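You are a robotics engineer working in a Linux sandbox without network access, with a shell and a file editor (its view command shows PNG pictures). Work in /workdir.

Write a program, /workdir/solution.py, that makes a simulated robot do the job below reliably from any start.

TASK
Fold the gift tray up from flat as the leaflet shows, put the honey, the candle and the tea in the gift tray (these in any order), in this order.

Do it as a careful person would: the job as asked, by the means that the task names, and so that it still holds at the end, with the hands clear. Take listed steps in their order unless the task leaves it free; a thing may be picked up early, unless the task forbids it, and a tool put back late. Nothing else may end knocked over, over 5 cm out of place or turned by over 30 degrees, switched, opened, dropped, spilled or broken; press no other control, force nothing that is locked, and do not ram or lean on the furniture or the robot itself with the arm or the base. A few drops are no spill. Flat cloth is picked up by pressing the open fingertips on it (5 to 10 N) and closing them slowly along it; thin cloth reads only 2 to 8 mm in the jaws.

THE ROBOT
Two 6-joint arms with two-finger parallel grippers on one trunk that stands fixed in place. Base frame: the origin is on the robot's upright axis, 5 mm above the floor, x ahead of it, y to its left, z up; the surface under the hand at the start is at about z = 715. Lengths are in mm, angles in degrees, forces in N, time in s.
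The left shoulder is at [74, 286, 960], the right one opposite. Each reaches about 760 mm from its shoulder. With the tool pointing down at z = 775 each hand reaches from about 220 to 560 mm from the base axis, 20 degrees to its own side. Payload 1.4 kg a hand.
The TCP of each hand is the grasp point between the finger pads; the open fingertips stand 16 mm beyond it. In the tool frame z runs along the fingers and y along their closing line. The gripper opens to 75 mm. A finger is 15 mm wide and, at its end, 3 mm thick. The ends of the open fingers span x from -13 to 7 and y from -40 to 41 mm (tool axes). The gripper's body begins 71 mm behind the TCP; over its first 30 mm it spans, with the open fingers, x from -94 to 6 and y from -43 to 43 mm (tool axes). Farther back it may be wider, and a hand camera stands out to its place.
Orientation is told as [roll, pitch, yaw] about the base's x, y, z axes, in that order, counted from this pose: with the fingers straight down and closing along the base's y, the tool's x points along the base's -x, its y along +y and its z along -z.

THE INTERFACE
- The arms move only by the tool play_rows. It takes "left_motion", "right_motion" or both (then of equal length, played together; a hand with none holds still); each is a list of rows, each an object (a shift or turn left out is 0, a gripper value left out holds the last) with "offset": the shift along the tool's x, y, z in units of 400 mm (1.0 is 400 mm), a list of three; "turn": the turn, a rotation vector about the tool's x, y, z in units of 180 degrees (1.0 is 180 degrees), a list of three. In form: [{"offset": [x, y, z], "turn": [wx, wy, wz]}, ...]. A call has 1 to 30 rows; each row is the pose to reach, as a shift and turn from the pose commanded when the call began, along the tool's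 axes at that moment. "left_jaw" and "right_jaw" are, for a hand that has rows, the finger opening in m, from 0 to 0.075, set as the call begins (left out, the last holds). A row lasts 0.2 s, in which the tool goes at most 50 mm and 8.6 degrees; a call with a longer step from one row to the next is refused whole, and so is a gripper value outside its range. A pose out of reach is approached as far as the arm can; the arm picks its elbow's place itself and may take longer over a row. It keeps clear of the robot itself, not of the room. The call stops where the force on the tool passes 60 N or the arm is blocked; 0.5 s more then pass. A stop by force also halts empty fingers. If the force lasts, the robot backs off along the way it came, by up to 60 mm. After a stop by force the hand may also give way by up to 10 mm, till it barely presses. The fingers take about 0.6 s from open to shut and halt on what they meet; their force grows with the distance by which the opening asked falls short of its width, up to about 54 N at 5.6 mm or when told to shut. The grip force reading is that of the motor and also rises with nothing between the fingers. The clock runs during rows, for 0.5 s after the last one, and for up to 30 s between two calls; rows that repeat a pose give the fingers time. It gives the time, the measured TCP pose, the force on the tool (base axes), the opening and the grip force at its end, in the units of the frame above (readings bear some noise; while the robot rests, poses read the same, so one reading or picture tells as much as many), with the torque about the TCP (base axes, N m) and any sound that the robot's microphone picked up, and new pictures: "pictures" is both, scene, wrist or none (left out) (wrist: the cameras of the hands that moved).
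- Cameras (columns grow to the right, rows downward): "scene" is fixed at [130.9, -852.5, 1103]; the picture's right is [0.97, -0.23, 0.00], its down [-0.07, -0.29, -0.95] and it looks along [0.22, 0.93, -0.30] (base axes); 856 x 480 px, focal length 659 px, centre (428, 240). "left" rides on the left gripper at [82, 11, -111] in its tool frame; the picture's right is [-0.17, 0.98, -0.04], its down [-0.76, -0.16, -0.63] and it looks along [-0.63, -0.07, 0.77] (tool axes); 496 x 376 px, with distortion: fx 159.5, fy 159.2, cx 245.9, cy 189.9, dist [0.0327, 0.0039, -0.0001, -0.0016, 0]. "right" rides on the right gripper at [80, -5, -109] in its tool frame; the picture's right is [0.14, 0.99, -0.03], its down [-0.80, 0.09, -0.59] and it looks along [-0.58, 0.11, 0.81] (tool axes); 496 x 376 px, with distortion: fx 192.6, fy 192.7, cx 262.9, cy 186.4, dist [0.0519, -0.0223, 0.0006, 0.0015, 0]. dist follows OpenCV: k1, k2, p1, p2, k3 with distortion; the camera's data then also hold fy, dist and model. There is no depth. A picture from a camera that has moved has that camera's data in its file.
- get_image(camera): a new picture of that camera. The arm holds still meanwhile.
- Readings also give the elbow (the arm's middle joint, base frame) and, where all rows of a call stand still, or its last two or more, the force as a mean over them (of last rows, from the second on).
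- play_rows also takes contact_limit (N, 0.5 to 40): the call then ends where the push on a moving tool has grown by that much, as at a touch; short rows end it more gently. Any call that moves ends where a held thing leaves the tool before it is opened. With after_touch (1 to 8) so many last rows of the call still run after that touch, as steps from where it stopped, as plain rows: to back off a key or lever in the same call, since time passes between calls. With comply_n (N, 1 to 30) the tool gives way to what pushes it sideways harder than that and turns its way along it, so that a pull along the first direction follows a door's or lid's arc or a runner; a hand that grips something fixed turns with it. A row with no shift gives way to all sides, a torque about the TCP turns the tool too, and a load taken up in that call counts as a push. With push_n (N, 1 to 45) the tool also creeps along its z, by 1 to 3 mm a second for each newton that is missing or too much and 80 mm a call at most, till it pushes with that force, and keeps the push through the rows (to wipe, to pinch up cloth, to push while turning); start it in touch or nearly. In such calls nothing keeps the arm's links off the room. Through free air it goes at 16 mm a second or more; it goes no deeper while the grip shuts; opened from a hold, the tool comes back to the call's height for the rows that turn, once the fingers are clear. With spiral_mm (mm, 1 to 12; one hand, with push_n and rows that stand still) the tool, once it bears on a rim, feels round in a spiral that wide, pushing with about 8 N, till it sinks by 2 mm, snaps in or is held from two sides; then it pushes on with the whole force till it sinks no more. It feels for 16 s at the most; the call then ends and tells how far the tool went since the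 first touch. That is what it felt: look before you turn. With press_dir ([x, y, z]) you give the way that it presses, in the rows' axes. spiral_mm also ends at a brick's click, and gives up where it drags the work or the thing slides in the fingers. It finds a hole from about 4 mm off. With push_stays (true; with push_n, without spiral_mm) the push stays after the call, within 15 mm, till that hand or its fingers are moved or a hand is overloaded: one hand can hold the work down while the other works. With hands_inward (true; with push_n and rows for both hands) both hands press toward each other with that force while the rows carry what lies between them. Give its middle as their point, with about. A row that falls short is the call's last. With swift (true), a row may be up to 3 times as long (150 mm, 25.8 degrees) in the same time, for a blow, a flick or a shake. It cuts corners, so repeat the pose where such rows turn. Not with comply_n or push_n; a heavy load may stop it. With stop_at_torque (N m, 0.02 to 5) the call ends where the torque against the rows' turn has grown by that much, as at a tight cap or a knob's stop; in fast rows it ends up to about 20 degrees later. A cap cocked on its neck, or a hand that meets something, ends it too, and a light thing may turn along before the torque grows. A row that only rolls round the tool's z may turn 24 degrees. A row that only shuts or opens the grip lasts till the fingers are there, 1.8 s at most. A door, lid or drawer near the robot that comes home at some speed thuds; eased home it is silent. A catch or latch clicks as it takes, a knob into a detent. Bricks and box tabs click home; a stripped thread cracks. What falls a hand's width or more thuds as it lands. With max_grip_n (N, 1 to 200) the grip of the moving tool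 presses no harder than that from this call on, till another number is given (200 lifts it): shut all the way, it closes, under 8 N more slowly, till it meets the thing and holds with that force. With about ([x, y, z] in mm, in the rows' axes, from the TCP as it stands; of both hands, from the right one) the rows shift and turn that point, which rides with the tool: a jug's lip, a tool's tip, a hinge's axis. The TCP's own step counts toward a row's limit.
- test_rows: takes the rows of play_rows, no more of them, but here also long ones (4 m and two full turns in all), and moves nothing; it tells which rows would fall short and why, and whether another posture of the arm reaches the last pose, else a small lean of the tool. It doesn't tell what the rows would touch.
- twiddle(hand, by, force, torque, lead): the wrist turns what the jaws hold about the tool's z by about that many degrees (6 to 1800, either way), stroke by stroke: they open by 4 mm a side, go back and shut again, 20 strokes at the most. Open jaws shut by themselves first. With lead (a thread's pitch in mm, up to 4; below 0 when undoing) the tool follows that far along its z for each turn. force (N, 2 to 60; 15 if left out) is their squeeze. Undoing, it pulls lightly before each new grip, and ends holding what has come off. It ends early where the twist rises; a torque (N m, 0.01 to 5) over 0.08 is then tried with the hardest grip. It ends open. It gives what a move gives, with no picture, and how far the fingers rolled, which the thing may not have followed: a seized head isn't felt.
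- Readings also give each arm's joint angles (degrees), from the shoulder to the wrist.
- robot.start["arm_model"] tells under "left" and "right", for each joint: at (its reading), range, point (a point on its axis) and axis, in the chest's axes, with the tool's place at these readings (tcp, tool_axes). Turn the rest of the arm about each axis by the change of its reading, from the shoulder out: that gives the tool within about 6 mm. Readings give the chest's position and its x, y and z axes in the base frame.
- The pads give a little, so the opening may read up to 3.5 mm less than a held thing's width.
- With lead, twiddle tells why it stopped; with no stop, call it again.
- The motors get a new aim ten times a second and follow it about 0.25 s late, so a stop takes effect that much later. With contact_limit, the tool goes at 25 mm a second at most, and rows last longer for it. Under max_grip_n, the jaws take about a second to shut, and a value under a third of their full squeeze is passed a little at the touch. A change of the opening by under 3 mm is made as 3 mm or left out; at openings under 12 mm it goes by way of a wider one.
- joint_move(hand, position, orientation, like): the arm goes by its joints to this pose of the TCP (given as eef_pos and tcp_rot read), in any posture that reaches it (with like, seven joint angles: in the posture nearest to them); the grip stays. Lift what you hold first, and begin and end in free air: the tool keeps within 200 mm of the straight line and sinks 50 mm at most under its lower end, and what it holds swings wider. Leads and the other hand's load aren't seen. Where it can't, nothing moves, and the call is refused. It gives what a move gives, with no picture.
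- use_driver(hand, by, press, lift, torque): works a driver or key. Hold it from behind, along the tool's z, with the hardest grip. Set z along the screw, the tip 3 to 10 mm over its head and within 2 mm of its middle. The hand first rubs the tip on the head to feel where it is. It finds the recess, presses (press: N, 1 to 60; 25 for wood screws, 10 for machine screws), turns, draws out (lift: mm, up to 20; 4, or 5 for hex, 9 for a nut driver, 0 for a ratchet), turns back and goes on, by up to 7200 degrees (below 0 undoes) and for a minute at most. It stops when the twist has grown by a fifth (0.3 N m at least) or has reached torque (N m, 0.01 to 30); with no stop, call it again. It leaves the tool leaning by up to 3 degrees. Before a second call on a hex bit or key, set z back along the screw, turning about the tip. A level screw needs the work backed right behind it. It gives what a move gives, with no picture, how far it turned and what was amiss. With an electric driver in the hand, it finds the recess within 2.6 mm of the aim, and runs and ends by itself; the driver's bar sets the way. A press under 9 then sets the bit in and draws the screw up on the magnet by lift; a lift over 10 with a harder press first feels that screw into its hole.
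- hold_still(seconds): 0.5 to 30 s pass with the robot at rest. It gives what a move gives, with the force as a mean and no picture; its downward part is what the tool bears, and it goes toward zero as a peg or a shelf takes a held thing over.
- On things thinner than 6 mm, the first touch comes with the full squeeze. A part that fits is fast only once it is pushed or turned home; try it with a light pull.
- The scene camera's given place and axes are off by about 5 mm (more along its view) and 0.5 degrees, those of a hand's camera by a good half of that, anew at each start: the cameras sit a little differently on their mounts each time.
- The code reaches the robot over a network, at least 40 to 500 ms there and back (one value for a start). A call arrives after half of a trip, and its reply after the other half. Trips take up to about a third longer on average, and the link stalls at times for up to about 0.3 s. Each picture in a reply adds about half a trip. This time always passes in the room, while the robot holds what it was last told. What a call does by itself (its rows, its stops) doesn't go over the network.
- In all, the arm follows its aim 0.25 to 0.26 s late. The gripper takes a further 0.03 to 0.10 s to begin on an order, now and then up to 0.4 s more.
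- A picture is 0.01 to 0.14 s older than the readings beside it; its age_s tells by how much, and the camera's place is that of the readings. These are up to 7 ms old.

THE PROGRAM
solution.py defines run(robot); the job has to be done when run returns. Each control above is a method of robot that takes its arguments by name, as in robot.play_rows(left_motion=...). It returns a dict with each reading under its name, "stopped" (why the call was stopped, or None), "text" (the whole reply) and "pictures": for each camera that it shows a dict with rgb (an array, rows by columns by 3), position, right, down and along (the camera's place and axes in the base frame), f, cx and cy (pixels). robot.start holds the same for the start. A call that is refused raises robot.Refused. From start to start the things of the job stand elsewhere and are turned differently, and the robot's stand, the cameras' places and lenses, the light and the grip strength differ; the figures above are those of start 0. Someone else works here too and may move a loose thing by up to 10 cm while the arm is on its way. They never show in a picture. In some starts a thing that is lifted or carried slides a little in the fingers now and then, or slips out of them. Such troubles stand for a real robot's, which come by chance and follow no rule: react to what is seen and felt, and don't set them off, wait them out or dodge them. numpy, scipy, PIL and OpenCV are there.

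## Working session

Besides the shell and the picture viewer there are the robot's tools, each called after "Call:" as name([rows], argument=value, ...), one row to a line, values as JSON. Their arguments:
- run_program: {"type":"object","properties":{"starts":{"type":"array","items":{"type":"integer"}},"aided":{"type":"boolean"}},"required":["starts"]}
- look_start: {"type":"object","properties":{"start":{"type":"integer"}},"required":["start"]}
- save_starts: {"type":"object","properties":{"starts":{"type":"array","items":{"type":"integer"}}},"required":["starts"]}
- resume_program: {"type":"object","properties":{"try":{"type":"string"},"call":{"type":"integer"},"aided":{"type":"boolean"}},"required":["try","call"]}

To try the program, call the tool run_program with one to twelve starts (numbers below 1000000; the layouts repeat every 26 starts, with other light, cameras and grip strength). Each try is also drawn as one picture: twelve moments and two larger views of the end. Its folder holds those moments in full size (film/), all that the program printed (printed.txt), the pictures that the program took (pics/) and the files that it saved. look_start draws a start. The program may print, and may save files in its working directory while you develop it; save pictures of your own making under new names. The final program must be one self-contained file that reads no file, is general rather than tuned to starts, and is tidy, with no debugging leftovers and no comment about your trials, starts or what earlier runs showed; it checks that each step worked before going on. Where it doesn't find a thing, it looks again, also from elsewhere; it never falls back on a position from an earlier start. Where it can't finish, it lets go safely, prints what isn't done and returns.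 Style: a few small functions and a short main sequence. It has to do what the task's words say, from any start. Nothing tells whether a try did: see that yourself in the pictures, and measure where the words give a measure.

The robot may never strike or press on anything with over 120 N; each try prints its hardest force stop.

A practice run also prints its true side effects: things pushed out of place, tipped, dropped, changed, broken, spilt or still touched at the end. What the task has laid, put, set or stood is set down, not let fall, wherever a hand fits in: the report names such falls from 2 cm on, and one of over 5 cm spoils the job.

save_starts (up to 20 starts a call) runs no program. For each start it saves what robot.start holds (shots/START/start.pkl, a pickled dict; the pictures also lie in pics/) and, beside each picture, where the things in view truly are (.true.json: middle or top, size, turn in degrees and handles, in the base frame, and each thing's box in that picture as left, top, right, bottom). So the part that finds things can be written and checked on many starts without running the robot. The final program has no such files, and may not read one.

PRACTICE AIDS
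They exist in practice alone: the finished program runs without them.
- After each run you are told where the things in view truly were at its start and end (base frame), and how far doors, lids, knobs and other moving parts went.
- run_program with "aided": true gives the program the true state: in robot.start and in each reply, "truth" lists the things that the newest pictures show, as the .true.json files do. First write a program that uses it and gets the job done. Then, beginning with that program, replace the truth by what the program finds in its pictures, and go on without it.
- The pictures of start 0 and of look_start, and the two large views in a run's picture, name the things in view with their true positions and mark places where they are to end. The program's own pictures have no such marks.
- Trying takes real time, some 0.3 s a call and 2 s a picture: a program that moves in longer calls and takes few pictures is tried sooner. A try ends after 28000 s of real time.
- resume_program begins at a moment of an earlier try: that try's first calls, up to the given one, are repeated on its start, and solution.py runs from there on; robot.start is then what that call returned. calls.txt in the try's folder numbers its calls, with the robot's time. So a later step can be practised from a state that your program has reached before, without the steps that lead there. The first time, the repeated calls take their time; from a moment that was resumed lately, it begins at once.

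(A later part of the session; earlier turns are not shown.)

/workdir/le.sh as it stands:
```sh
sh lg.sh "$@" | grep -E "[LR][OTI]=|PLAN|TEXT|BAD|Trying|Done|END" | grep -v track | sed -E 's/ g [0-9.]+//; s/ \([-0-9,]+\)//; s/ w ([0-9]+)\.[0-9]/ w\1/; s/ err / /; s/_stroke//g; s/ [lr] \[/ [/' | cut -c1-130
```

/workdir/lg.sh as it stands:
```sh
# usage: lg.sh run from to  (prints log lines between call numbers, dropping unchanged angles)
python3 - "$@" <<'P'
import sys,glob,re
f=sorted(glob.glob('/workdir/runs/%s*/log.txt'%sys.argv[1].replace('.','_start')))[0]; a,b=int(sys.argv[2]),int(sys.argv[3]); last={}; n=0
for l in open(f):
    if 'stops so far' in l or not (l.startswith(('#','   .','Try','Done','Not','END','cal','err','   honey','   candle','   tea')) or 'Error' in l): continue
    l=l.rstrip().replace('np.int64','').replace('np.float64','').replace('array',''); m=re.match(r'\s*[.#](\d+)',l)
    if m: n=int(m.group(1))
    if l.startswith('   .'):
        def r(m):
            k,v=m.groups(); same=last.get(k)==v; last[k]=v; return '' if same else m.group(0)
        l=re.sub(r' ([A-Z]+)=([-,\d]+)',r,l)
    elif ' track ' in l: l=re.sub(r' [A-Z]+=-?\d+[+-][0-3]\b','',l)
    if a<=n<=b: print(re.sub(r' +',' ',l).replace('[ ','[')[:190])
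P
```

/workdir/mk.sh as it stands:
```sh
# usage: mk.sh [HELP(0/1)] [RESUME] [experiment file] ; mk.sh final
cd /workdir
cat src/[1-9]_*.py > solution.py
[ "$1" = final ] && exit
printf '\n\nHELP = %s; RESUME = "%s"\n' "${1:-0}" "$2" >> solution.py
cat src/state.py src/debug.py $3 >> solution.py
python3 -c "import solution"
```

Call:
resume_program(try="099_start32", call=557, aided=true)

```text
start 32: the program ran to its end; ended at 1292 s after 67 calls; force stops 2, the hardest at 62 N; side effects: none; picture: runs/101_start32/film.png
truly, at the start (base frame, mm): gift tray middle [446.0, 70.0, 720.0], turned -91.0 degrees; honey middle [424.0, 406.0, 748.0], turned -130.0 degrees; gift tray inside top [450.0, 70.0, 722.0], turned -91.0 degrees; candle middle [554.0, -163.0, 751.0], turned 62.0 degrees; tea middle [404.0, -247.0, 758.0], turned -100.0 degrees; gift tray left front ear middle [356.0, 200.0, 720.0], turned to 0.0 degrees (shut 90.0, open 0.0); gift tray left outer wall middle [448.0, 200.0, 720.0], turned to 0.0 degrees (shut 90.0, open 0.0); gift tray left wall top middle [448.0, 230.0, 720.0], turned to 0.0 degrees (shut 90.0, open 0.0); gift tray left inner wall middle [448.0, 259.0, 720.0], turned to 0.0 degrees (shut 90.0, open 0.0); gift tray front wall middle [353.0, 71.0, 720.0], turned to 0.0 degrees (shut 90.0, open 0.0); gift tray left back ear middle [539.0, 198.0, 720.0], turned to 0.0 degrees (shut 90.0, open 0.0); gift tray back wall middle [539.0, 69.0, 720.0], turned to 0.0 degrees (shut 90.0, open 0.0); gift tray right front ear middle [352.0, -58.0, 720.0], turned to 0.0 degrees (shut 90.0, open 0.0); gift tray right outer wall middle [444.0, -60.0, 720.0], turned to 0.0 degrees (shut 90.0, open 0.0); gift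 tray right wall top middle [444.0, -90.0, 720.0], turned to 0.0 degrees (shut 90.0, open 0.0); gift tray right back ear middle [536.0, -61.0, 720.0], turned to 0.0 degrees (shut 90.0, open 0.0)
truly, at the end (base frame, mm): gift tray middle [406.0, 87.0, 720.0], turned -97.0 degrees; honey middle [424.0, 406.0, 748.0], turned -130.0 degrees; gift tray inside top [410.0, 86.0, 722.0], turned -97.0 degrees; candle middle [554.0, -163.0, 751.0], turned 62.0 degrees; tea middle [404.0, -247.0, 758.0], turned -100.0 degrees; gift tray left wall top middle [419.0, 186.0, 773.0], turned to 90.4 degrees (shut 90.0, open 0.0); gift tray left outer wall middle [419.0, 189.0, 747.0], turned to 89.5 degrees (shut 90.0, open 0.0); gift tray left inner wall middle [418.0, 182.0, 747.0], turned to 88.8 degrees (shut 90.0, open 0.0); gift tray left back ear middle [456.0, 181.0, 746.0], turned to 89.6 degrees (shut 90.0, open 0.0); gift tray front wall middle [340.0, 95.0, 747.0], turned to 89.6 degrees (shut 90.0, open 0.0); gift tray back wall middle [472.0, 78.0, 747.0], turned to 89.4 degrees (shut 90.0, open 0.0); gift tray right wall top middle [393.0, -13.0, 773.0], turned to 88.6 degrees (shut 90.0, open 0.0); gift tray right outer wall middle [392.0, -16.0, 747.0], turned to 89.5 degrees (shut 90.0, open 0.0); gift tray right inner wall middle [393.0, -9.0, 747.0], turned to 90.6 degrees (shut 90.0, open 0.0)
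truly, parts that move: gift tray left front ear turns from 90 (shut) to 0 (open) degrees: 0 at the start, -57.2 to 150.9 on the way, 89.6 at the end; gift tray left outer wall turns from 90 (shut) to 0 (open) degrees: 0 at the start, 0 to 90.5 on the way, 89.5 at the end; gift tray left wall top turns from 90 (shut) to 0 (open) degrees: 0 at the start, 0 to 99.6 on the way, 90.4 at the end; gift tray left inner wall turns from 90 (shut) to 0 (open) degrees: 0 at the start, -1.2 to 119.7 on the way, 88.8 at the end; gift tray front wall turns from 90 (shut) to 0 (open) degrees: 0 at the start, 0 to 154.3 on the way, 89.6 at the end; gift tray left back ear turns from 90 (shut) to 0 (open) degrees: 0 at the start, -39.7 to 151.2 on the way, 89.6 at the end; gift tray back wall turns from 90 (shut) to 0 (open) degrees: 0 at the start, 0 to 149.6 on the way, 89.4 at the end; gift tray right front ear turns from 90 (shut) to 0 (open) degrees: 0 at the start, -57.2 to 156 on the way, 89.6 at the end
END calls 624 time 1291.5 cpu 3
```

```bash
cd /workdir && sh le.sh 101.32 557 700 | sed -E 's/ [HCT]=[-0-9,]+//g' | cut -c1-110
```

```text
#557 t1166 PLAN 0.9 l hold [] + 0.8 r end ['right outer', -90, 0, 35]
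 .558 [-32 -441 211] [0 0 -1] F [3 1 2] w0 FW=89 BW=88 LFE=89 LBE=89 LO=89 LT=90 LI=88 RFE=86 RBE=88 RO=52 RT=
 .581 [-1 -135 33] [-1 -1 -2] F [0 0 -1] w55 RFE=89 RBE=89 RO=83 RI=83
 .582 [-2 -114 57] [-2 3 0] F [0 1 -2] w55 RFE=86 RO=52
 .583 [-2 -95 56] [-2 -2 -3] F [-1 -2 0] w48 RFE=89 RO=82
 .584 [-3 -91 50] [-2 -4 -2] F [-2 -4 2] w43 RO=84
 .585 [-2 -92 44] [-2 -4 -2] F [-2 -5 1] w41 RO=82
 .586 [-2 -91 37] [-2 -2 1] F [-3 -4 1] w46 RFE=88 RO=78 RT=36 RI=87
 .587 [-1 -89 23] [-1 -1 2] F [-3 -5 2] w42 RFE=89 RO=85 RT=41 RI=97
 .588 [1 -95 14] [1 -3 0] F [0 1 3] w27 RO=88 RT=47 RI=109
 .589 [4 -97 9] [4 -1 -8] F [-3 -7 0] w39 RFE=90 RBE=90 RO=90 RT=42 RI=107
 .590 [4 -100 11] [4 -3 -7] F [3 3 -3] w34 RT=14 RI=138
 .591 [0 -104 7] [0 -6 -8] F [1 0 -2] w17 RT=50 RI=124
 .592 [1 -104 7] [1 -4 -7] F [4 3 -2] w8 RFE=89 RBE=89 RT=58 RI=121
 .593 [4 -102 10] [4 -1 -5] F [-4 -9 3] w10 RFE=90 RBE=90 RT=65 RI=114
 .594 [4 -102 14] [4 -1 0] F [0 -5 -2] w9 z3 tilt2 RT=63 RI=116
 .595 [3 -98 17] [3 5 1] F [3 4 -1] w27 RFE=89 RBE=89 RO=88 RT=50 RI=109
 .596 [2 -102 16] [2 -3 1] F [3 5 1] w8 RFE=90 RO=90 RT=58 RI=121
 .597 [3 -102 14] [3 0 0] F [-4 -8 5] w11 RBE=90 RT=68 RI=111
#598 TEXT heard: click, click
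 .598 [7 -101 14] [7 3 -2] F [1 -5 10] w15 RT=79 RI=100
 .599 [9 -101 15] [9 4 -2] F [-1 -9 10] w17 RT=81 RI=99
 .600 [15 -99 16] [15 8 -3] F [4 -5 14] w19 RT=86 RI=93
 .601 [10 -102 19] [10 5 0] F [2 -5 -2] w19 RT=85 RI=94
 .602 [-1 -102 14] [-1 0 -2] F [3 4 -1] w27 BW=89 RFE=89 RBE=89 RO=89 RT=81 RI=97
#606 t1252 PLAN 1.0 l seat ['right outer', 180, 0]
 .619 [0 -100 53] [0 -2 -2] F [1 -1 30] w0 RFE=90 RBE=90 RO=90 RT=90 RI=90
 .621 [4 -98 60] [4 0 2] F [-1 0 -2] w0 RFE=89 RBE=89 RO=89 RT=88
END calls 624 time 1291.5 cpu 3
```

```bash
cd /workdir && grep -n "\.view([^)]*,[^=)]*)" *.py dev/exp_*.py src/*.py | grep -v solution | cut -c1-140 | head; sh mk.sh 0
```

```text
(no output)
```

Call:
run_program(starts=[36,37,39,41,42,43,44,46,47,48,49,51], aided=true)

```text
start 36: the program ran to its end; ended at 1312 s after 751 calls; force stops 0; side effects: none; picture: runs/102_start36/film.png
truly, at the start (base frame, mm): gift tray middle [332.0, 169.0, 719.0], turned 119.0 degrees; honey middle [367.0, 403.0, 749.0], turned -28.0 degrees; gift tray inside top [328.0, 167.0, 721.0], turned 119.0 degrees; candle middle [495.0, -35.0, 755.0], turned -43.0 degrees; tea middle [479.0, -173.0, 756.0], turned -7.0 degrees; gift tray right outer wall middle [269.0, 283.0, 719.0], turned to 0.0 degrees (shut 90.0, open 0.0); gift tray right wall top middle [255.0, 309.0, 719.0], turned to 0.0 degrees (shut 90.0, open 0.0); gift tray right front ear middle [350.0, 326.0, 719.0], turned to 0.0 degrees (shut 90.0, open 0.0); gift tray right inner wall middle [241.0, 335.0, 719.0], turned to 0.0 degrees (shut 90.0, open 0.0); gift tray right back ear middle [189.0, 238.0, 719.0], turned to 0.0 degrees (shut 90.0, open 0.0); gift tray front wall middle [413.0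, 214.0, 719.0], turned to 0.0 degrees (shut 90.0, open 0.0); gift tray back wall middle [250.0, 124.0, 719.0], turned to 0.0 degrees (shut 90.0, open 0.0); gift tray left outer wall middle [395.0, 55.0, 719.0], turned to 0.0 degrees (shut 90.0, open 0.0); leaflet middle [604.0, 269.0, 837.0], turned -75.0 degrees; gift tray left front ear middle [475.0, 100.0, 719.0], turned to 0.0 degrees (shut 90.0, open 0.0); gift tray left back ear middle [314.0, 11.0, 719.0], turned to 0.0 degrees (shut 90.0, open 0.0)
truly, at the end (base frame, mm): gift tray middle [373.0, 22.0, 719.0], turned 89.0 degrees; honey middle [402.0, 20.0, 752.0], turned -116.0 degrees; gift tray inside top [369.0, 22.0, 721.0], turned 89.0 degrees; candle middle [342.0, 74.0, 758.0], turned 1.0 degrees; tea middle [343.0, -31.0, 759.0], turned -60.0 degrees; gift tray right wall top middle [374.0, 122.0, 772.0], turned to 90.6 degrees (shut 90.0, open 0.0); gift tray right outer wall middle [374.0, 126.0, 746.0], turned to 89.5 degrees (shut 90.0, open 0.0); gift tray right inner wall middle [374.0, 119.0, 746.0], turned to 88.6 degrees (shut 90.0, open 0.0); gift tray left wall top middle [371.0, -78.0, 772.0], turned to 92.3 degrees (shut 90.0, open 0.0); gift tray left back ear middle [335.0, -77.0, 744.0], turned to 89.6 degrees (shut 90.0, open 0.0); gift tray left outer wall middle [371.0, -81.0, 746.0], turned to 89.5 degrees (shut 90.0, open 0.0); leaflet middle [604.0, 269.0, 837.0], turned -75.0 degrees; gift tray left inner wall middle [371.0, -74.0, 746.0], turned to 86.9 degrees (shut 90.0, open 0.0); gift tray back wall middle [306.0, 23.0, 746.0], turned to 90.4 degrees (shut 90.0, open 0.0); gift tray front wall middle [439.0, 21.0, 746.0], turned to 89.4 degrees (shut 90.0, open 0.0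)
truly, parts that move: gift tray right outer wall turns from 90 (shut) to 0 (open) degrees: 0 at the start, 0 to 90.5 on the way, 89.5 at the end; gift tray right wall top turns from 90 (shut) to 0 (open) degrees: 0 at the start, 0 to 100.3 on the way, 90.6 at the end; gift tray right front ear turns from 90 (shut) to 0 (open) degrees: 0 at the start, -61.5 to 153.6 on the way, 89.6 at the end; gift tray right inner wall turns from 90 (shut) to 0 (open) degrees: 0 at the start, -1.2 to 120.6 on the way, 88.6 at the end; gift tray right back ear turns from 90 (shut) to 0 (open) degrees: 0 at the start, -58.2 to 164.6 on the way, 89.6 at the end; gift tray front wall turns from 90 (shut) to 0 (open) degrees: 0 at the start, 0 to 155.6 on the way, 89.4 at the end; gift tray back wall turns from 90 (shut) to 0 (open) degrees: 0 at the start, 0 to 156.9 on the way, 90.4 at the end; gift tray left outer wall turns from 90 (shut) to 0 (open) degrees: 0 at the start, 0 to 90.5 on the way, 89.5 at the end
Trying again to put all three items in the tray: the honey has moved
Trying again to put all three items in the tray: the candle has moved
Done: the tray is folded and the honey, the candle and the tea stand in it.
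END calls 751 time 1312.4 cpu 88

start 37: the program ran to its end; ended at 2124 s after 1239 calls; force stops 3, the hardest at 65 N; side effects: none; picture: runs/102_start37/film.png
truly, at the start (base frame, mm): gift tray middle [396.0, -99.0, 726.0], turned 83.0 degrees; honey middle [519.0, 111.0, 752.0], turned -177.0 degrees; gift tray inside top [392.0, -99.0, 727.0], turned 83.0 degrees; candle middle [243.0, -296.0, 762.0], turned -177.0 degrees; tea middle [332.0, -399.0, 760.0], turned 147.0 degrees; gift tray right back ear middle [320.0, 40.0, 726.0], turned to 0.0 degrees (shut 90.0, open 0.0); gift tray left back ear middle [289.0, -217.0, 726.0], turned to 0.0 degrees (shut 90.0, open 0.0); gift tray left inner wall middle [373.0, -287.0, 726.0], turned to 0.0 degrees (shut 90.0, open 0.0); gift tray left wall top middle [377.0, -258.0, 726.0], turned to 0.0 degrees (shut 90.0, open 0.0); gift tray left outer wall middle [380.0, -228.0, 726.0], turned to 0.0 degrees (shut 90.0, open 0.0); gift tray back wall middle [303.0, -88.0, 726.0], turned to 0.0 degrees (shut 90.0, open 0.0); gift tray right outer wall middle [411.0, 30.0, 726.0], turned to 0.0 degrees (shut 90.0, open 0.0); gift tray right wall top middle [415.0, 60.0, 726.0], turned to 0.0 degrees (shut 90.0, open 0.0); gift tray right inner wall middle [418.0, 89.0, 726.0], turned to 0.0 degrees (shut 90.0, open 0.0); gift tray left front ear middle [472.0, -239.0, 726.0], turned to 0.0 degrees (shut 90.0, open 0.0); gift tray right front ear middle [502.0, 19.0, 726.0], turned to 0.0 degrees (shut 90.0, open 0.0)
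truly, at the end (base frame, mm): gift tray middle [384.0, -16.0, 726.0], turned 101.0 degrees; honey middle [519.0, 111.0, 752.0], turned -177.0 degrees; gift tray inside top [380.0, -17.0, 727.0], turned 101.0 degrees; candle middle [243.0, -296.0, 762.0], turned -177.0 degrees; tea middle [332.0, -399.0, 760.0], turned 147.0 degrees; gift tray right wall top middle [358.0, 118.0, 771.0], turned to 30.8 degrees (shut 90.0, open 0.0); gift tray right inner wall middle [363.0, 93.0, 779.0], turned to 85.9 degrees (shut 90.0, open 0.0); gift tray right outer wall middle [361.0, 101.0, 747.0], turned to 52.0 degrees (shut 90.0, open 0.0); gift tray left wall top middle [403.0, -114.0, 779.0], turned to 84.0 degrees (shut 90.0, open 0.0); gift tray right front ear middle [401.0, 90.0, 751.0], turned to 87.7 degrees (shut 90.0, open 0.0); gift tray left outer wall middle [404.0, -118.0, 752.0], turned to 89.5 degrees (shut 90.0, open 0.0); gift tray right back ear middle [329.0, 75.0, 750.0], turned to 89.1 degrees (shut 90.0, open 0.0); gift tray left inner wall middle [403.0, -111.0, 753.0], turned to 95.2 degrees (shut 90.0, open 0.0); gift tray back wall middle [319.0, -29.0, 752.0], turned to 91.4 degrees (shut 90.0, open 0.0); gift tray front wall middle [449.0, -3.0, 752.0], turned to 90.5 degrees (shut 90.0, open 0.0); leaflet middle [685.0, -176.0, 844.0], turned -99.0 degrees
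truly, parts that move: gift tray right back ear turns from 90 (shut) to 0 (open) degrees: 0 at the start, -62.9 to 162.4 on the way, 89.1 at the end; gift tray left back ear turns from 90 (shut) to 0 (open) degrees: 0 at the start, -62.9 to 153.1 on the way, 89.6 at the end; gift tray left inner wall turns from 90 (shut) to 0 (open) degrees: 0 at the start, -0.3 to 115.5 on the way, 95.2 at the end; gift tray left wall top turns from 90 (shut) to 0 (open) degrees: 0 at the start, 0 to 99.2 on the way, 84 at the end; gift tray left outer wall turns from 90 (shut) to 0 (open) degrees: 0 at the start, 0 to 90.6 on the way, 89.5 at the end; gift tray back wall turns from 90 (shut) to 0 (open) degrees: 0 at the start, 0 to 156.1 on the way, 91.4 at the end; gift tray right outer wall turns from 90 (shut) to 0 (open) degrees: 0 at the start, 0 to 91.4 on the way, 52 at the end; gift tray right wall top turns from 90 (shut) to 0 (open) degrees: 0 at the start, -6.3 to 70.7 on the way, 30.8 at the end
Trying again to close both ends: stopped in row 2 (right hand): the force on the tool passed its limit at 60 N (the readings are from after the stop);
Trying again to close both ends: the left hand is held up above the place where it is to press
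Trying again to close both ends: the left arm fell short of a pose
Trying again to close both ends: the left arm fell short of a pose
Trying again to close both ends: stopped in row 2 (right hand): the force on the tool passed its limit at 65 N (the readings are from after the stop);
Trying again to close both ends: stopped in row 2 (right hand): the force on the tool passed its limit at 60 N (the readings are from after the stop);
Not done: could not close both ends; the steps after it are left undone.
END calls 1239 time 2123.8 cpu 173

start 39: the program ran to its end; ended at 1113 s after 660 calls; force stops 0; side effects: none; picture: runs/102_start39/film.png
truly, at the start (base frame, mm): gift tray middle [333.0, -120.0, 723.0], turned -105.0 degrees; honey middle [413.0, 233.0, 752.0], turned 98.0 degrees; gift tray inside top [337.0, -121.0, 724.0], turned -105.0 degrees; candle middle [504.0, -275.0, 755.0], turned 85.0 degrees; tea middle [456.0, -394.0, 760.0], turned -35.0 degrees; gift tray left front ear middle [277.0, 28.0, 723.0], turned to 0.0 degrees (shut 90.0, open 0.0); gift tray left outer wall middle [366.0, 6.0, 723.0], turned to 0.0 degrees (shut 90.0, open 0.0); gift tray left wall top middle [373.0, 35.0, 723.0], turned to 0.0 degrees (shut 90.0, open 0.0); gift tray left inner wall middle [381.0, 63.0, 723.0], turned to 0.0 degrees (shut 90.0, open 0.0); gift tray front wall middle [243.0, -97.0, 723.0], turned to 0.0 degrees (shut 90.0, open 0.0); gift tray left back ear middle [454.0, -18.0, 723.0], turned to 0.0 degrees (shut 90.0, open 0.0); gift tray right inner wall middle [285.0, -303.0, 723.0], turned to 0.0 degrees (shut 90.0, open 0.0); gift tray back wall middle [423.0, -144.0, 723.0], turned to 0.0 degrees (shut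 90.0, open 0.0); gift tray right wall top middle [293.0, -275.0, 723.0], turned to 0.0 degrees (shut 90.0, open 0.0); gift tray right front ear middle [211.0, -222.0, 723.0], turned to 0.0 degrees (shut 90.0, open 0.0); gift tray right outer wall middle [300.0, -246.0, 723.0], turned to 0.0 degrees (shut 90.0, open 0.0)
truly, at the end (base frame, mm): gift tray middle [400.0, -63.0, 723.0], turned -93.0 degrees; honey middle [371.0, -116.0, 755.0], turned 101.0 degrees; gift tray inside top [404.0, -64.0, 724.0], turned -93.0 degrees; candle middle [381.0, -11.0, 758.0], turned -18.0 degrees; tea middle [424.0, -66.0, 763.0], turned -48.0 degrees; gift tray right wall top middle [394.0, -163.0, 775.0], turned to 92.4 degrees (shut 90.0, open 0.0); gift tray right outer wall middle [394.0, -167.0, 749.0], turned to 89.5 degrees (shut 90.0, open 0.0); gift tray right inner wall middle [394.0, -160.0, 749.0], turned to 86.9 degrees (shut 90.0, open 0.0); gift tray front wall middle [333.0, -60.0, 749.0], turned to 89.6 degrees (shut 90.0, open 0.0); gift tray left wall top middle [406.0, 37.0, 776.0], turned to 90.6 degrees (shut 90.0, open 0.0); gift tray left outer wall middle [406.0, 40.0, 749.0], turned to 89.5 degrees (shut 90.0, open 0.0); gift tray left inner wall middle [405.0, 33.0, 749.0], turned to 88.6 degrees (shut 90.0, open 0.0); gift tray back wall middle [467.0, -67.0, 749.0], turned to 89.4 degrees (shut 90.0, open 0.0)
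truly, parts that move: gift tray left front ear turns from 90 (shut) to 0 (open) degrees: 0 at the start, -72.6 to 153 on the way, 89.6 at the end; gift tray left outer wall turns from 90 (shut) to 0 (open) degrees: 0 at the start, 0 to 90.5 on the way, 89.5 at the end; gift tray left wall top turns from 90 (shut) to 0 (open) degrees: 0 at the start, 0 to 99.9 on the way, 90.6 at the end; gift tray left inner wall turns from 90 (shut) to 0 (open) degrees: 0 at the start, -0.8 to 120.4 on the way, 88.6 at the end; gift tray front wall turns from 90 (shut) to 0 (open) degrees: 0 at the start, 0 to 159.1 on the way, 89.6 at the end; gift tray left back ear turns from 90 (shut) to 0 (open) degrees: 0 at the start, -61.7 to 145.4 on the way, 89.6 at the end; gift tray right inner wall turns from 90 (shut) to 0 (open) degrees: 0 at the start, -0.6 to 120.2 on the way, 86.9 at the end; gift tray back wall turns from 90 (shut) to 0 (open) degrees: 0 at the start, 0 to 155.7 on the way, 89.4 at the end
Trying again to fold the front wall: stopped in row 9 (right hand): the arm was blocked; the commanded pose is now the measured one
Done: the tray is folded and the honey, the candle and the tea stand in it.
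END calls 660 time 1112.7 cpu 66

start 41: the program ran to its end; ended at 2044 s after 1107 calls; force stops 2, the hardest at 60 N; side effects: none; picture: runs/102_start41/film.png
truly, at the start (base frame, mm): gift tray middle [394.0, 14.0, 712.0], turned 54.0 degrees; honey middle [486.0, 307.0, 742.0], turned 12.0 degrees; gift tray inside top [391.0, 17.0, 714.0], turned 54.0 degrees; candle middle [384.0, -331.0, 744.0], turned 59.0 degrees; tea middle [428.0, -244.0, 746.0], turned 23.0 degrees; gift tray back wall middle [319.0, 69.0, 712.0], turned to 0.0 degrees (shut 90.0, open 0.0); gift tray right back ear middle [396.0, 173.0, 712.0], turned to 0.0 degrees (shut 90.0, open 0.0); gift tray right outer wall middle [471.0, 119.0, 712.0], turned to 0.0 degrees (shut 90.0, open 0.0); gift tray left back ear middle [243.0, -36.0, 712.0], turned to 0.0 degrees (shut 90.0, open 0.0); gift tray right wall top middle [488.0, 143.0, 712.0], turned to 0.0 degrees (shut 90.0, open 0.0); gift tray left outer wall middle [317.0, -91.0, 712.0], turned to 0.0 degrees (shut 90.0, open 0.0); gift tray left inner wall middle [282.0, -138.0, 712.0], turned to 0.0 degrees (shut 90.0, open 0.0); gift tray right inner wall middle [506.0, 167.0, 712.0], turned to 0.0 degrees (shut 90.0, open 0.0); gift tray left wall top middle [299.0, -115.0, 712.0], turned to 0.0 degrees (shut 90.0, open 0.0); gift tray front wall middle [469.0, -41.0, 712.0], turned to 0.0 degrees (shut 90.0, open 0.0); gift tray left front ear middle [391.0, -144.0, 712.0], turned to 0.0 degrees (shut 90.0, open 0.0)
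truly, at the end (base frame, mm): gift tray middle [367.0, 56.0, 712.0], turned 101.0 degrees; honey middle [486.0, 307.0, 742.0], turned 12.0 degrees; gift tray inside top [364.0, 56.0, 714.0], turned 101.0 degrees; candle middle [384.0, -331.0, 744.0], turned 59.0 degrees; tea middle [428.0, -244.0, 746.0], turned 23.0 degrees; gift tray right wall top middle [349.0, 155.0, 766.0], turned to 82.2 degrees (shut 90.0, open 0.0); gift tray right outer wall middle [348.0, 158.0, 739.0], turned to 89.5 degrees (shut 90.0, open 0.0); gift tray right inner wall middle [350.0, 151.0, 740.0], turned to 97.0 degrees (shut 90.0, open 0.0); gift tray back wall middle [303.0, 44.0, 739.0], turned to 91.4 degrees (shut 90.0, open 0.0); gift tray left wall top middle [393.0, -77.0, 758.0], turned to 33.8 degrees (shut 90.0, open 0.0); gift tray front wall middle [432.0, 69.0, 739.0], turned to 91.4 degrees (shut 90.0, open 0.0); gift tray left inner wall middle [388.0, -53.0, 768.0], turned to 78.9 degrees (shut 90.0, open 0.0); gift tray left back ear middle [350.0, -49.0, 737.0], turned to 88.4 degrees (shut 90.0, open 0.0); gift tray left outer wall middle [390.0, -61.0, 733.0], turned to 52.2 degrees (shut 90.0, open 0.0); gift tray left front ear middle [422.0, -36.0, 737.0], turned to 88.4 degrees (shut 90.0, open 0.0)
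truly, parts that move: gift tray back wall turns from 90 (shut) to 0 (open) degrees: 0 at the start, 0 to 154.6 on the way, 91.4 at the end; gift tray right back ear turns from 90 (shut) to 0 (open) degrees: 0 at the start, -58.3 to 151.2 on the way, 89.6 at the end; gift tray right outer wall turns from 90 (shut) to 0 (open) degrees: 0 at the start, 0 to 90.5 on the way, 89.5 at the end; gift tray left back ear turns from 90 (shut) to 0 (open) degrees: 0 at the start, -55.5 to 153 on the way, 88.4 at the end; gift tray right wall top turns from 90 (shut) to 0 (open) degrees: 0 at the start, 0 to 93.3 on the way, 82.2 at the end; gift tray left outer wall turns from 90 (shut) to 0 (open) degrees: 0 at the start, 0 to 90.7 on the way, 52.2 at the end; gift tray left inner wall turns from 90 (shut) to 0 (open) degrees: 0 at the start, 0 to 138.7 on the way, 78.9 at the end; gift tray right inner wall turns from 90 (shut) to 0 (open) degrees: 0 at the start, -0.3 to 111.7 on the way, 97 at the end
Trying again to close both ends: stopped in row 2 (left hand): the force on the tool passed its limit at 60 N (the readings are from after the stop);
Trying again to close both ends: stopped in row 1 (left hand): the force on the tool passed its limit at 60 N (the readings are from after the stop);
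Not done: could not close both ends; the steps after it are left undone.
END calls 1107 time 2043.4 cpu 146

start 42: the program ran to its end; ended at 1276 s after 646 calls; force stops 0; side effects: none; picture: runs/102_start42/film.png
truly, at the start (base frame, mm): gift tray middle [337.0, -103.0, 728.0], turned -85.0 degrees; honey middle [380.0, 262.0, 756.0], turned 107.0 degrees; gift tray inside top [341.0, -102.0, 730.0], turned -85.0 degrees; candle middle [380.0, -372.0, 762.0], turned -67.0 degrees; tea middle [417.0, -445.0, 762.0], turned -172.0 degrees; gift tray left front ear middle [234.0, 18.0, 728.0], turned to 0.0 degrees (shut 90.0, open 0.0); gift tray left outer wall middle [325.0, 27.0, 728.0], turned to 0.0 degrees (shut 90.0, open 0.0); gift tray left wall top middle [322.0, 56.0, 728.0], turned to 0.0 degrees (shut 90.0, open 0.0); gift tray left inner wall middle [320.0, 86.0, 728.0], turned to 0.0 degrees (shut 90.0, open 0.0); gift tray left back ear middle [417.0, 35.0, 728.0], turned to 0.0 degrees (shut 90.0, open 0.0); gift tray front wall middle [244.0, -111.0, 728.0], turned to 0.0 degrees (shut 90.0, open 0.0); gift tray back wall middle [430.0, -94.0, 728.0], turned to 0.0 degrees (shut 90.0, open 0.0); gift tray right front ear middle [258.0, -240.0, 728.0], turned to 0.0 degrees (shut 90.0, open 0.0); gift tray right outer wall middle [349.0, -232.0, 728.0], turned to 0.0 degrees (shut 90.0, open 0.0); gift tray right wall top middle [352.0, -262.0, 728.0], turned to 0.0 degrees (shut 90.0, open 0.0); gift tray right inner wall middle [354.0, -291.0, 728.0], turned to 0.0 degrees (shut 90.0, open 0.0)
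truly, at the end (base frame, mm): gift tray middle [373.0, -31.0, 728.0], turned -89.0 degrees; honey middle [349.0, 21.0, 759.0], turned 166.0 degrees; gift tray inside top [377.0, -31.0, 730.0], turned -89.0 degrees; candle middle [347.0, -89.0, 765.0], turned -113.0 degrees; tea middle [387.0, -36.0, 764.0], turned -44.0 degrees; gift tray right wall top middle [375.0, -131.0, 781.0], turned to 93.6 degrees (shut 90.0, open 0.0); gift tray right outer wall middle [375.0, -135.0, 755.0], turned to 89.5 degrees (shut 90.0, open 0.0); gift tray right inner wall middle [375.0, -128.0, 755.0], turned to 85.6 degrees (shut 90.0, open 0.0); gift tray left wall top middle [372.0, 69.0, 782.0], turned to 88.8 degrees (shut 90.0, open 0.0); gift tray left outer wall middle [372.0, 72.0, 755.0], turned to 89.5 degrees (shut 90.0, open 0.0); gift tray left inner wall middle [372.0, 65.0, 755.0], turned to 90.4 degrees (shut 90.0, open 0.0); gift tray front wall middle [307.0, -32.0, 755.0], turned to 89.6 degrees (shut 90.0, open 0.0); gift tray back wall middle [440.0, -30.0, 755.0], turned to 89.4 degrees (shut 90.0, open 0.0)
truly, parts that move: gift tray left front ear turns from 90 (shut) to 0 (open) degrees: 0 at the start, -48.5 to 156.2 on the way, 89.6 at the end; gift tray left outer wall turns from 90 (shut) to 0 (open) degrees: 0 at the start, 0 to 90.5 on the way, 89.5 at the end; gift tray left wall top turns from 90 (shut) to 0 (open) degrees: 0 at the start, 0 to 99.7 on the way, 88.8 at the end; gift tray left inner wall turns from 90 (shut) to 0 (open) degrees: 0 at the start, -0.4 to 119.5 on the way, 90.4 at the end; gift tray left back ear turns from 90 (shut) to 0 (open) degrees: 0 at the start, -34.6 to 146.7 on the way, 89.6 at the end; gift tray front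 wall turns from 90 (shut) to 0 (open) degrees: 0 at the start, 0 to 151.8 on the way, 89.6 at the end; gift tray back wall turns from 90 (shut) to 0 (open) degrees: 0 at the start, 0 to 148.4 on the way, 89.4 at the end; gift tray right front ear turns from 90 (shut) to 0 (open) degrees: 0 at the start, -48.5 to 153.3 on the way, 89.6 at the end
Done: the tray is folded and the honey, the candle and the tea stand in it.
END calls 646 time 1276.3 cpu 68

start 43: the program ran to its end; ended at 1318 s after 712 calls; force stops 0; side effects: gift tea broken; gift tea was dropped, not set down; tea was let fall 6 cm into its place; picture: runs/102_start43/film.png
truly, at the start (base frame, mm): gift tray middle [377.0, 188.0, 724.0], turned -54.0 degrees; honey middle [223.0, 453.0, 752.0], turned 21.0 degrees; gift tray inside top [380.0, 190.0, 726.0], turned -54.0 degrees; candle middle [595.0, -94.0, 757.0], turned -149.0 degrees; tea middle [495.0, -114.0, 762.0], turned 68.0 degrees; gift tray left outer wall middle [300.0, 292.0, 724.0], turned to 0.0 degrees (shut 90.0, open 0.0); gift tray left wall top middle [282.0, 317.0, 724.0], turned to 0.0 degrees (shut 90.0, open 0.0); gift tray left front ear middle [226.0, 238.0, 724.0], turned to 0.0 degrees (shut 90.0, open 0.0); gift tray left inner wall middle [265.0, 340.0, 724.0], turned to 0.0 degrees (shut 90.0, open 0.0); gift tray front wall middle [302.0, 133.0, 724.0], turned to 0.0 degrees (shut 90.0, open 0.0); gift tray left back ear middle [374.0, 346.0, 724.0], turned to 0.0 degrees (shut 90.0, open 0.0); gift tray back wall middle [452.0, 243.0, 724.0], turned to 0.0 degrees (shut 90.0, open 0.0); gift tray right outer wall middle [454.0, 83.0, 724.0], turned to 0.0 degrees (shut 90.0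, open 0.0); leaflet middle [609.0, 229.0, 843.0], turned -63.0 degrees; gift tray right front ear middle [379.0, 29.0, 724.0], turned to 0.0 degrees (shut 90.0, open 0.0); gift tray right back ear middle [527.0, 137.0, 724.0], turned to 0.0 degrees (shut 90.0, open 0.0)
truly, at the end (base frame, mm): gift tray middle [377.0, 121.0, 724.0], turned -93.0 degrees; honey middle [409.0, 129.0, 755.0], turned -97.0 degrees; gift tray inside top [381.0, 121.0, 726.0], turned -93.0 degrees; candle middle [364.0, 192.0, 760.0], turned -72.0 degrees; tea middle [350.0, 89.0, 747.0], turned 88.0 degrees; gift tray left wall top middle [382.0, 221.0, 777.0], turned to 91.4 degrees (shut 90.0, open 0.0); gift tray left front ear middle [344.0, 223.0, 750.0], turned to 89.6 degrees (shut 90.0, open 0.0); gift tray left outer wall middle [382.0, 224.0, 751.0], turned to 89.5 degrees (shut 90.0, open 0.0); gift tray left inner wall middle [381.0, 217.0, 751.0], turned to 87.8 degrees (shut 90.0, open 0.0); gift tray front wall middle [310.0, 124.0, 751.0], turned to 89.0 degrees (shut 90.0, open 0.0); gift tray back wall middle [443.0, 118.0, 751.0], turned to 89.4 degrees (shut 90.0, open 0.0); leaflet middle [609.0, 229.0, 843.0], turned -63.0 degrees; gift tray right wall top middle [372.0, 21.0, 777.0], turned to 91.2 degrees (shut 90.0, open 0.0); gift tray right inner wall middle [372.0, 25.0, 751.0], turned to 88.0 degrees (shut 90.0, open 0.0); gift tray right outer wall middle [372.0, 18.0, 751.0], turned to 89.5 degrees (shut 90.0, open 0.0)
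truly, parts that move: gift tray left outer wall turns from 90 (shut) to 0 (open) degrees: 0 at the start, 0 to 90.5 on the way, 89.5 at the end; gift tray left wall top turns from 90 (shut) to 0 (open) degrees: 0 at the start, 0 to 100 on the way, 91.4 at the end; gift tray left front ear turns from 90 (shut) to 0 (open) degrees: 0 at the start, -55.9 to 153.3 on the way, 89.6 at the end; gift tray left inner wall turns from 90 (shut) to 0 (open) degrees: 0 at the start, -1.3 to 119 on the way, 87.8 at the end; gift tray front wall turns from 90 (shut) to 0 (open) degrees: 0 at the start, 0 to 154.3 on the way, 89 at the end; gift tray left back ear turns from 90 (shut) to 0 (open) degrees: 0 at the start, -67.5 to 151.9 on the way, 89.6 at the end; gift tray back wall turns from 90 (shut) to 0 (open) degrees: 0 at the start, 0 to 157.5 on the way, 89.4 at the end; gift tray right outer wall turns from 90 (shut) to 0 (open) degrees: 0 at the start, 0 to 90.5 on the way, 89.5 at the end
Trying again to put all three items in the tray: there is nothing between the fingers
Trying again to put all three items in the tray: the tea has moved
Done: the tray is folded and the honey, the candle and the tea stand in it.
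END calls 712 time 1317.5 cpu 176

start 44: the program ran to its end; ended at 1295 s after 691 calls; force stops 0; side effects: none; picture: runs/102_start44/film.png
truly, at the start (base frame, mm): gift tray middle [455.0, -126.0, 722.0], turned -123.0 degrees; honey middle [360.0, 30.0, 750.0], turned -93.0 degrees; gift tray inside top [458.0, -128.0, 724.0], turned -123.0 degrees; candle middle [347.0, -490.0, 754.0], turned 158.0 degrees; tea middle [337.0, -407.0, 760.0], turned 174.0 degrees; gift tray right inner wall middle [352.0, -285.0, 722.0], turned to 0.0 degrees (shut 90.0, open 0.0); gift tray right wall top middle [368.0, -260.0, 722.0], turned to 0.0 degrees (shut 90.0, open 0.0); gift tray right front ear middle [307.0, -185.0, 722.0], turned to 0.0 degrees (shut 90.0, open 0.0); gift tray right outer wall middle [384.0, -235.0, 722.0], turned to 0.0 degrees (shut 90.0, open 0.0); gift tray right back ear middle [462.0, -284.0, 722.0], turned to 0.0 degrees (shut 90.0, open 0.0); gift tray front wall middle [376.0, -75.0, 722.0], turned to 0.0 degrees (shut 90.0, open 0.0); gift tray back wall middle [533.0, -176.0, 722.0], turned to 0.0 degrees (shut 90.0, open 0.0); gift tray left front ear middle [448.0, 33.0, 722.0], turned to 0.0 degrees (shut 90.0, open 0.0); gift tray left outer wall middle [525.0, -16.0, 722.0], turned to 0.0 degrees (shut 90.0, open 0.0); gift tray left inner wall middle [557.0, 33.0, 722.0], turned to 0.0 degrees (shut 90.0, open 0.0); gift tray left back ear middle [602.0, -67.0, 722.0], turned to 0.0 degrees (shut 90.0, open 0.0)
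truly, at the end (base frame, mm): gift tray middle [403.0, -121.0, 722.0], turned -89.0 degrees; honey middle [380.0, -181.0, 753.0], turned 143.0 degrees; candle middle [377.0, -72.0, 757.0], turned 179.0 degrees; tea middle [423.0, -130.0, 763.0], turned 137.0 degrees; gift tray right wall top middle [405.0, -222.0, 775.0], turned to 91.8 degrees (shut 90.0, open 0.0); gift tray right outer wall middle [405.0, -225.0, 749.0], turned to 89.5 degrees (shut 90.0, open 0.0); gift tray right inner wall middle [405.0, -218.0, 749.0], turned to 87.5 degrees (shut 90.0, open 0.0); gift tray right back ear middle [442.0, -221.0, 748.0], turned to 89.6 degrees (shut 90.0, open 0.0); gift tray front wall middle [336.0, -123.0, 749.0], turned to 89.7 degrees (shut 90.0, open 0.0); gift tray back wall middle [470.0, -120.0, 749.0], turned to 89.4 degrees (shut 90.0, open 0.0); gift tray left wall top middle [401.0, -21.0, 775.0], turned to 91.7 degrees (shut 90.0, open 0.0); gift tray left inner wall middle [401.0, -25.0, 749.0], turned to 87.5 degrees (shut 90.0, open 0.0); gift tray left outer wall middle [401.0, -18.0, 749.0], turned to 89.5 degrees (shut 90.0, open 0.0)
truly, parts that move: gift tray right inner wall turns from 90 (shut) to 0 (open) degrees: 0 at the start, 0 to 109.6 on the way, 87.5 at the end; gift tray right wall top turns from 90 (shut) to 0 (open) degrees: 0 at the start, -0.1 to 99.8 on the way, 91.8 at the end; gift tray right front ear turns from 90 (shut) to 0 (open) degrees: 0 at the start, -34.7 to 154 on the way, 89.6 at the end; gift tray right outer wall turns from 90 (shut) to 0 (open) degrees: 0 at the start, 0 to 90.5 on the way, 89.5 at the end; gift tray right back ear turns from 90 (shut) to 0 (open) degrees: 0 at the start, -49.4 to 148.7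 on the way, 89.6 at the end; gift tray front wall turns from 90 (shut) to 0 (open) degrees: 0 at the start, 0 to 148.3 on the way, 89.7 at the end; gift tray back wall turns from 90 (shut) to 0 (open) degrees: 0 at the start, 0 to 152.1 on the way, 89.4 at the end; gift tray left front ear turns from 90 (shut) to 0 (open) degrees: 0 at the start, -34.7 to 152.3 on the way, 89.6 at the end
Done: the tray is folded and the honey, the candle and the tea stand in it.
END calls 691 time 1295.2 cpu 77

start 46: the program ran to its end; ended at 1459 s after 727 calls; force stops 0; side effects: none; picture: runs/102_start46/film.png
truly, at the start (base frame, mm): gift tray middle [374.0, -103.0, 719.0], turned -99.0 degrees; honey middle [617.0, 187.0, 746.0], turned -144.0 degrees; gift tray inside top [378.0, -104.0, 721.0], turned -99.0 degrees; candle middle [409.0, -374.0, 754.0], turned 73.0 degrees; tea middle [491.0, -378.0, 758.0], turned 142.0 degrees; gift tray left front ear middle [304.0, 39.0, 719.0], turned to 0.0 degrees (shut 90.0, open 0.0); gift tray front wall middle [282.0, -88.0, 719.0], turned to 0.0 degrees (shut 90.0, open 0.0); gift tray left outer wall middle [395.0, 25.0, 719.0], turned to 0.0 degrees (shut 90.0, open 0.0); gift tray left wall top middle [400.0, 55.0, 719.0], turned to 0.0 degrees (shut 90.0, open 0.0); gift tray left inner wall middle [404.0, 84.0, 719.0], turned to 0.0 degrees (shut 90.0, open 0.0); gift tray left back ear middle [486.0, 10.0, 719.0], turned to 0.0 degrees (shut 90.0, open 0.0); gift tray right front ear middle [263.0, -216.0, 719.0], turned to 0.0 degrees (shut 90.0, open 0.0); gift tray back wall middle [466.0, -118.0, 719.0], turned to 0.0 degrees (shut 90.0, open 0.0); gift tray right outer wall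 middle [353.0, -231.0, 719.0], turned to 0.0 degrees (shut 90.0, open 0.0); gift tray right wall top middle [349.0, -261.0, 719.0], turned to 0.0 degrees (shut 90.0, open 0.0); gift tray right inner wall middle [344.0, -290.0, 719.0], turned to 0.0 degrees (shut 90.0, open 0.0)
truly, at the end (base frame, mm): gift tray middle [371.0, -27.0, 719.0], turned -89.0 degrees; honey middle [340.0, -90.0, 749.0], turned 126.0 degrees; gift tray inside top [375.0, -27.0, 721.0], turned -89.0 degrees; candle middle [343.0, 29.0, 757.0], turned 37.0 degrees; tea middle [390.0, -25.0, 760.0], turned 107.0 degrees; gift tray right wall top middle [374.0, -127.0, 772.0], turned to 93.7 degrees (shut 90.0, open 0.0); gift tray right front ear middle [336.0, -128.0, 745.0], turned to 89.6 degrees (shut 90.0, open 0.0); gift tray right outer wall middle [374.0, -130.0, 746.0], turned to 89.5 degrees (shut 90.0, open 0.0); gift tray right inner wall middle [373.0, -123.0, 746.0], turned to 85.6 degrees (shut 90.0, open 0.0); gift tray left wall top middle [369.0, 73.0, 772.0], turned to 90.9 degrees (shut 90.0, open 0.0); gift tray left front ear middle [332.0, 72.0, 745.0], turned to 89.6 degrees (shut 90.0, open 0.0); gift tray left outer wall middle [369.0, 77.0, 746.0], turned to 89.5 degrees (shut 90.0, open 0.0); gift tray left inner wall middle [369.0, 70.0, 746.0], turned to 88.3 degrees (shut 90.0, open 0.0); gift tray front wall middle [305.0, -28.0, 746.0], turned to 89.7 degrees (shut 90.0, open 0.0); gift tray back wall middle [438.0, -25.0, 746.0], turned to 89.4 degrees (shut 90.0, open 0.0)
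truly, parts that move: gift tray left front ear turns from 90 (shut) to 0 (open) degrees: 0 at the start, -66.8 to 154.3 on the way, 89.6 at the end; gift tray front wall turns from 90 (shut) to 0 (open) degrees: 0 at the start, 0 to 157.3 on the way, 89.7 at the end; gift tray left outer wall turns from 90 (shut) to 0 (open) degrees: 0 at the start, 0 to 90.5 on the way, 89.5 at the end; gift tray left wall top turns from 90 (shut) to 0 (open) degrees: 0 at the start, 0 to 99.9 on the way, 90.9 at the end; gift tray left inner wall turns from 90 (shut) to 0 (open) degrees: 0 at the start, -1.5 to 115.6 on the way, 88.3 at the end; gift tray left back ear turns from 90 (shut) to 0 (open) degrees: 0 at the start, -50.7 to 147.3 on the way, 89.6 at the end; gift tray right front ear turns from 90 (shut) to 0 (open) degrees: 0 at the start, -66.8 to 153.8 on the way, 89.6 at the end; gift tray back wall turns from 90 (shut) to 0 (open) degrees: 0 at the start, 0 to 152.4 on the way, 89.4 at the end
Done: the tray is folded and the honey, the candle and the tea stand in it.
END calls 727 time 1459.1 cpu 81

start 47: the program ran to its end; ended at 1186 s after 638 calls; force stops 0; side effects: none; picture: runs/102_start47/film.png
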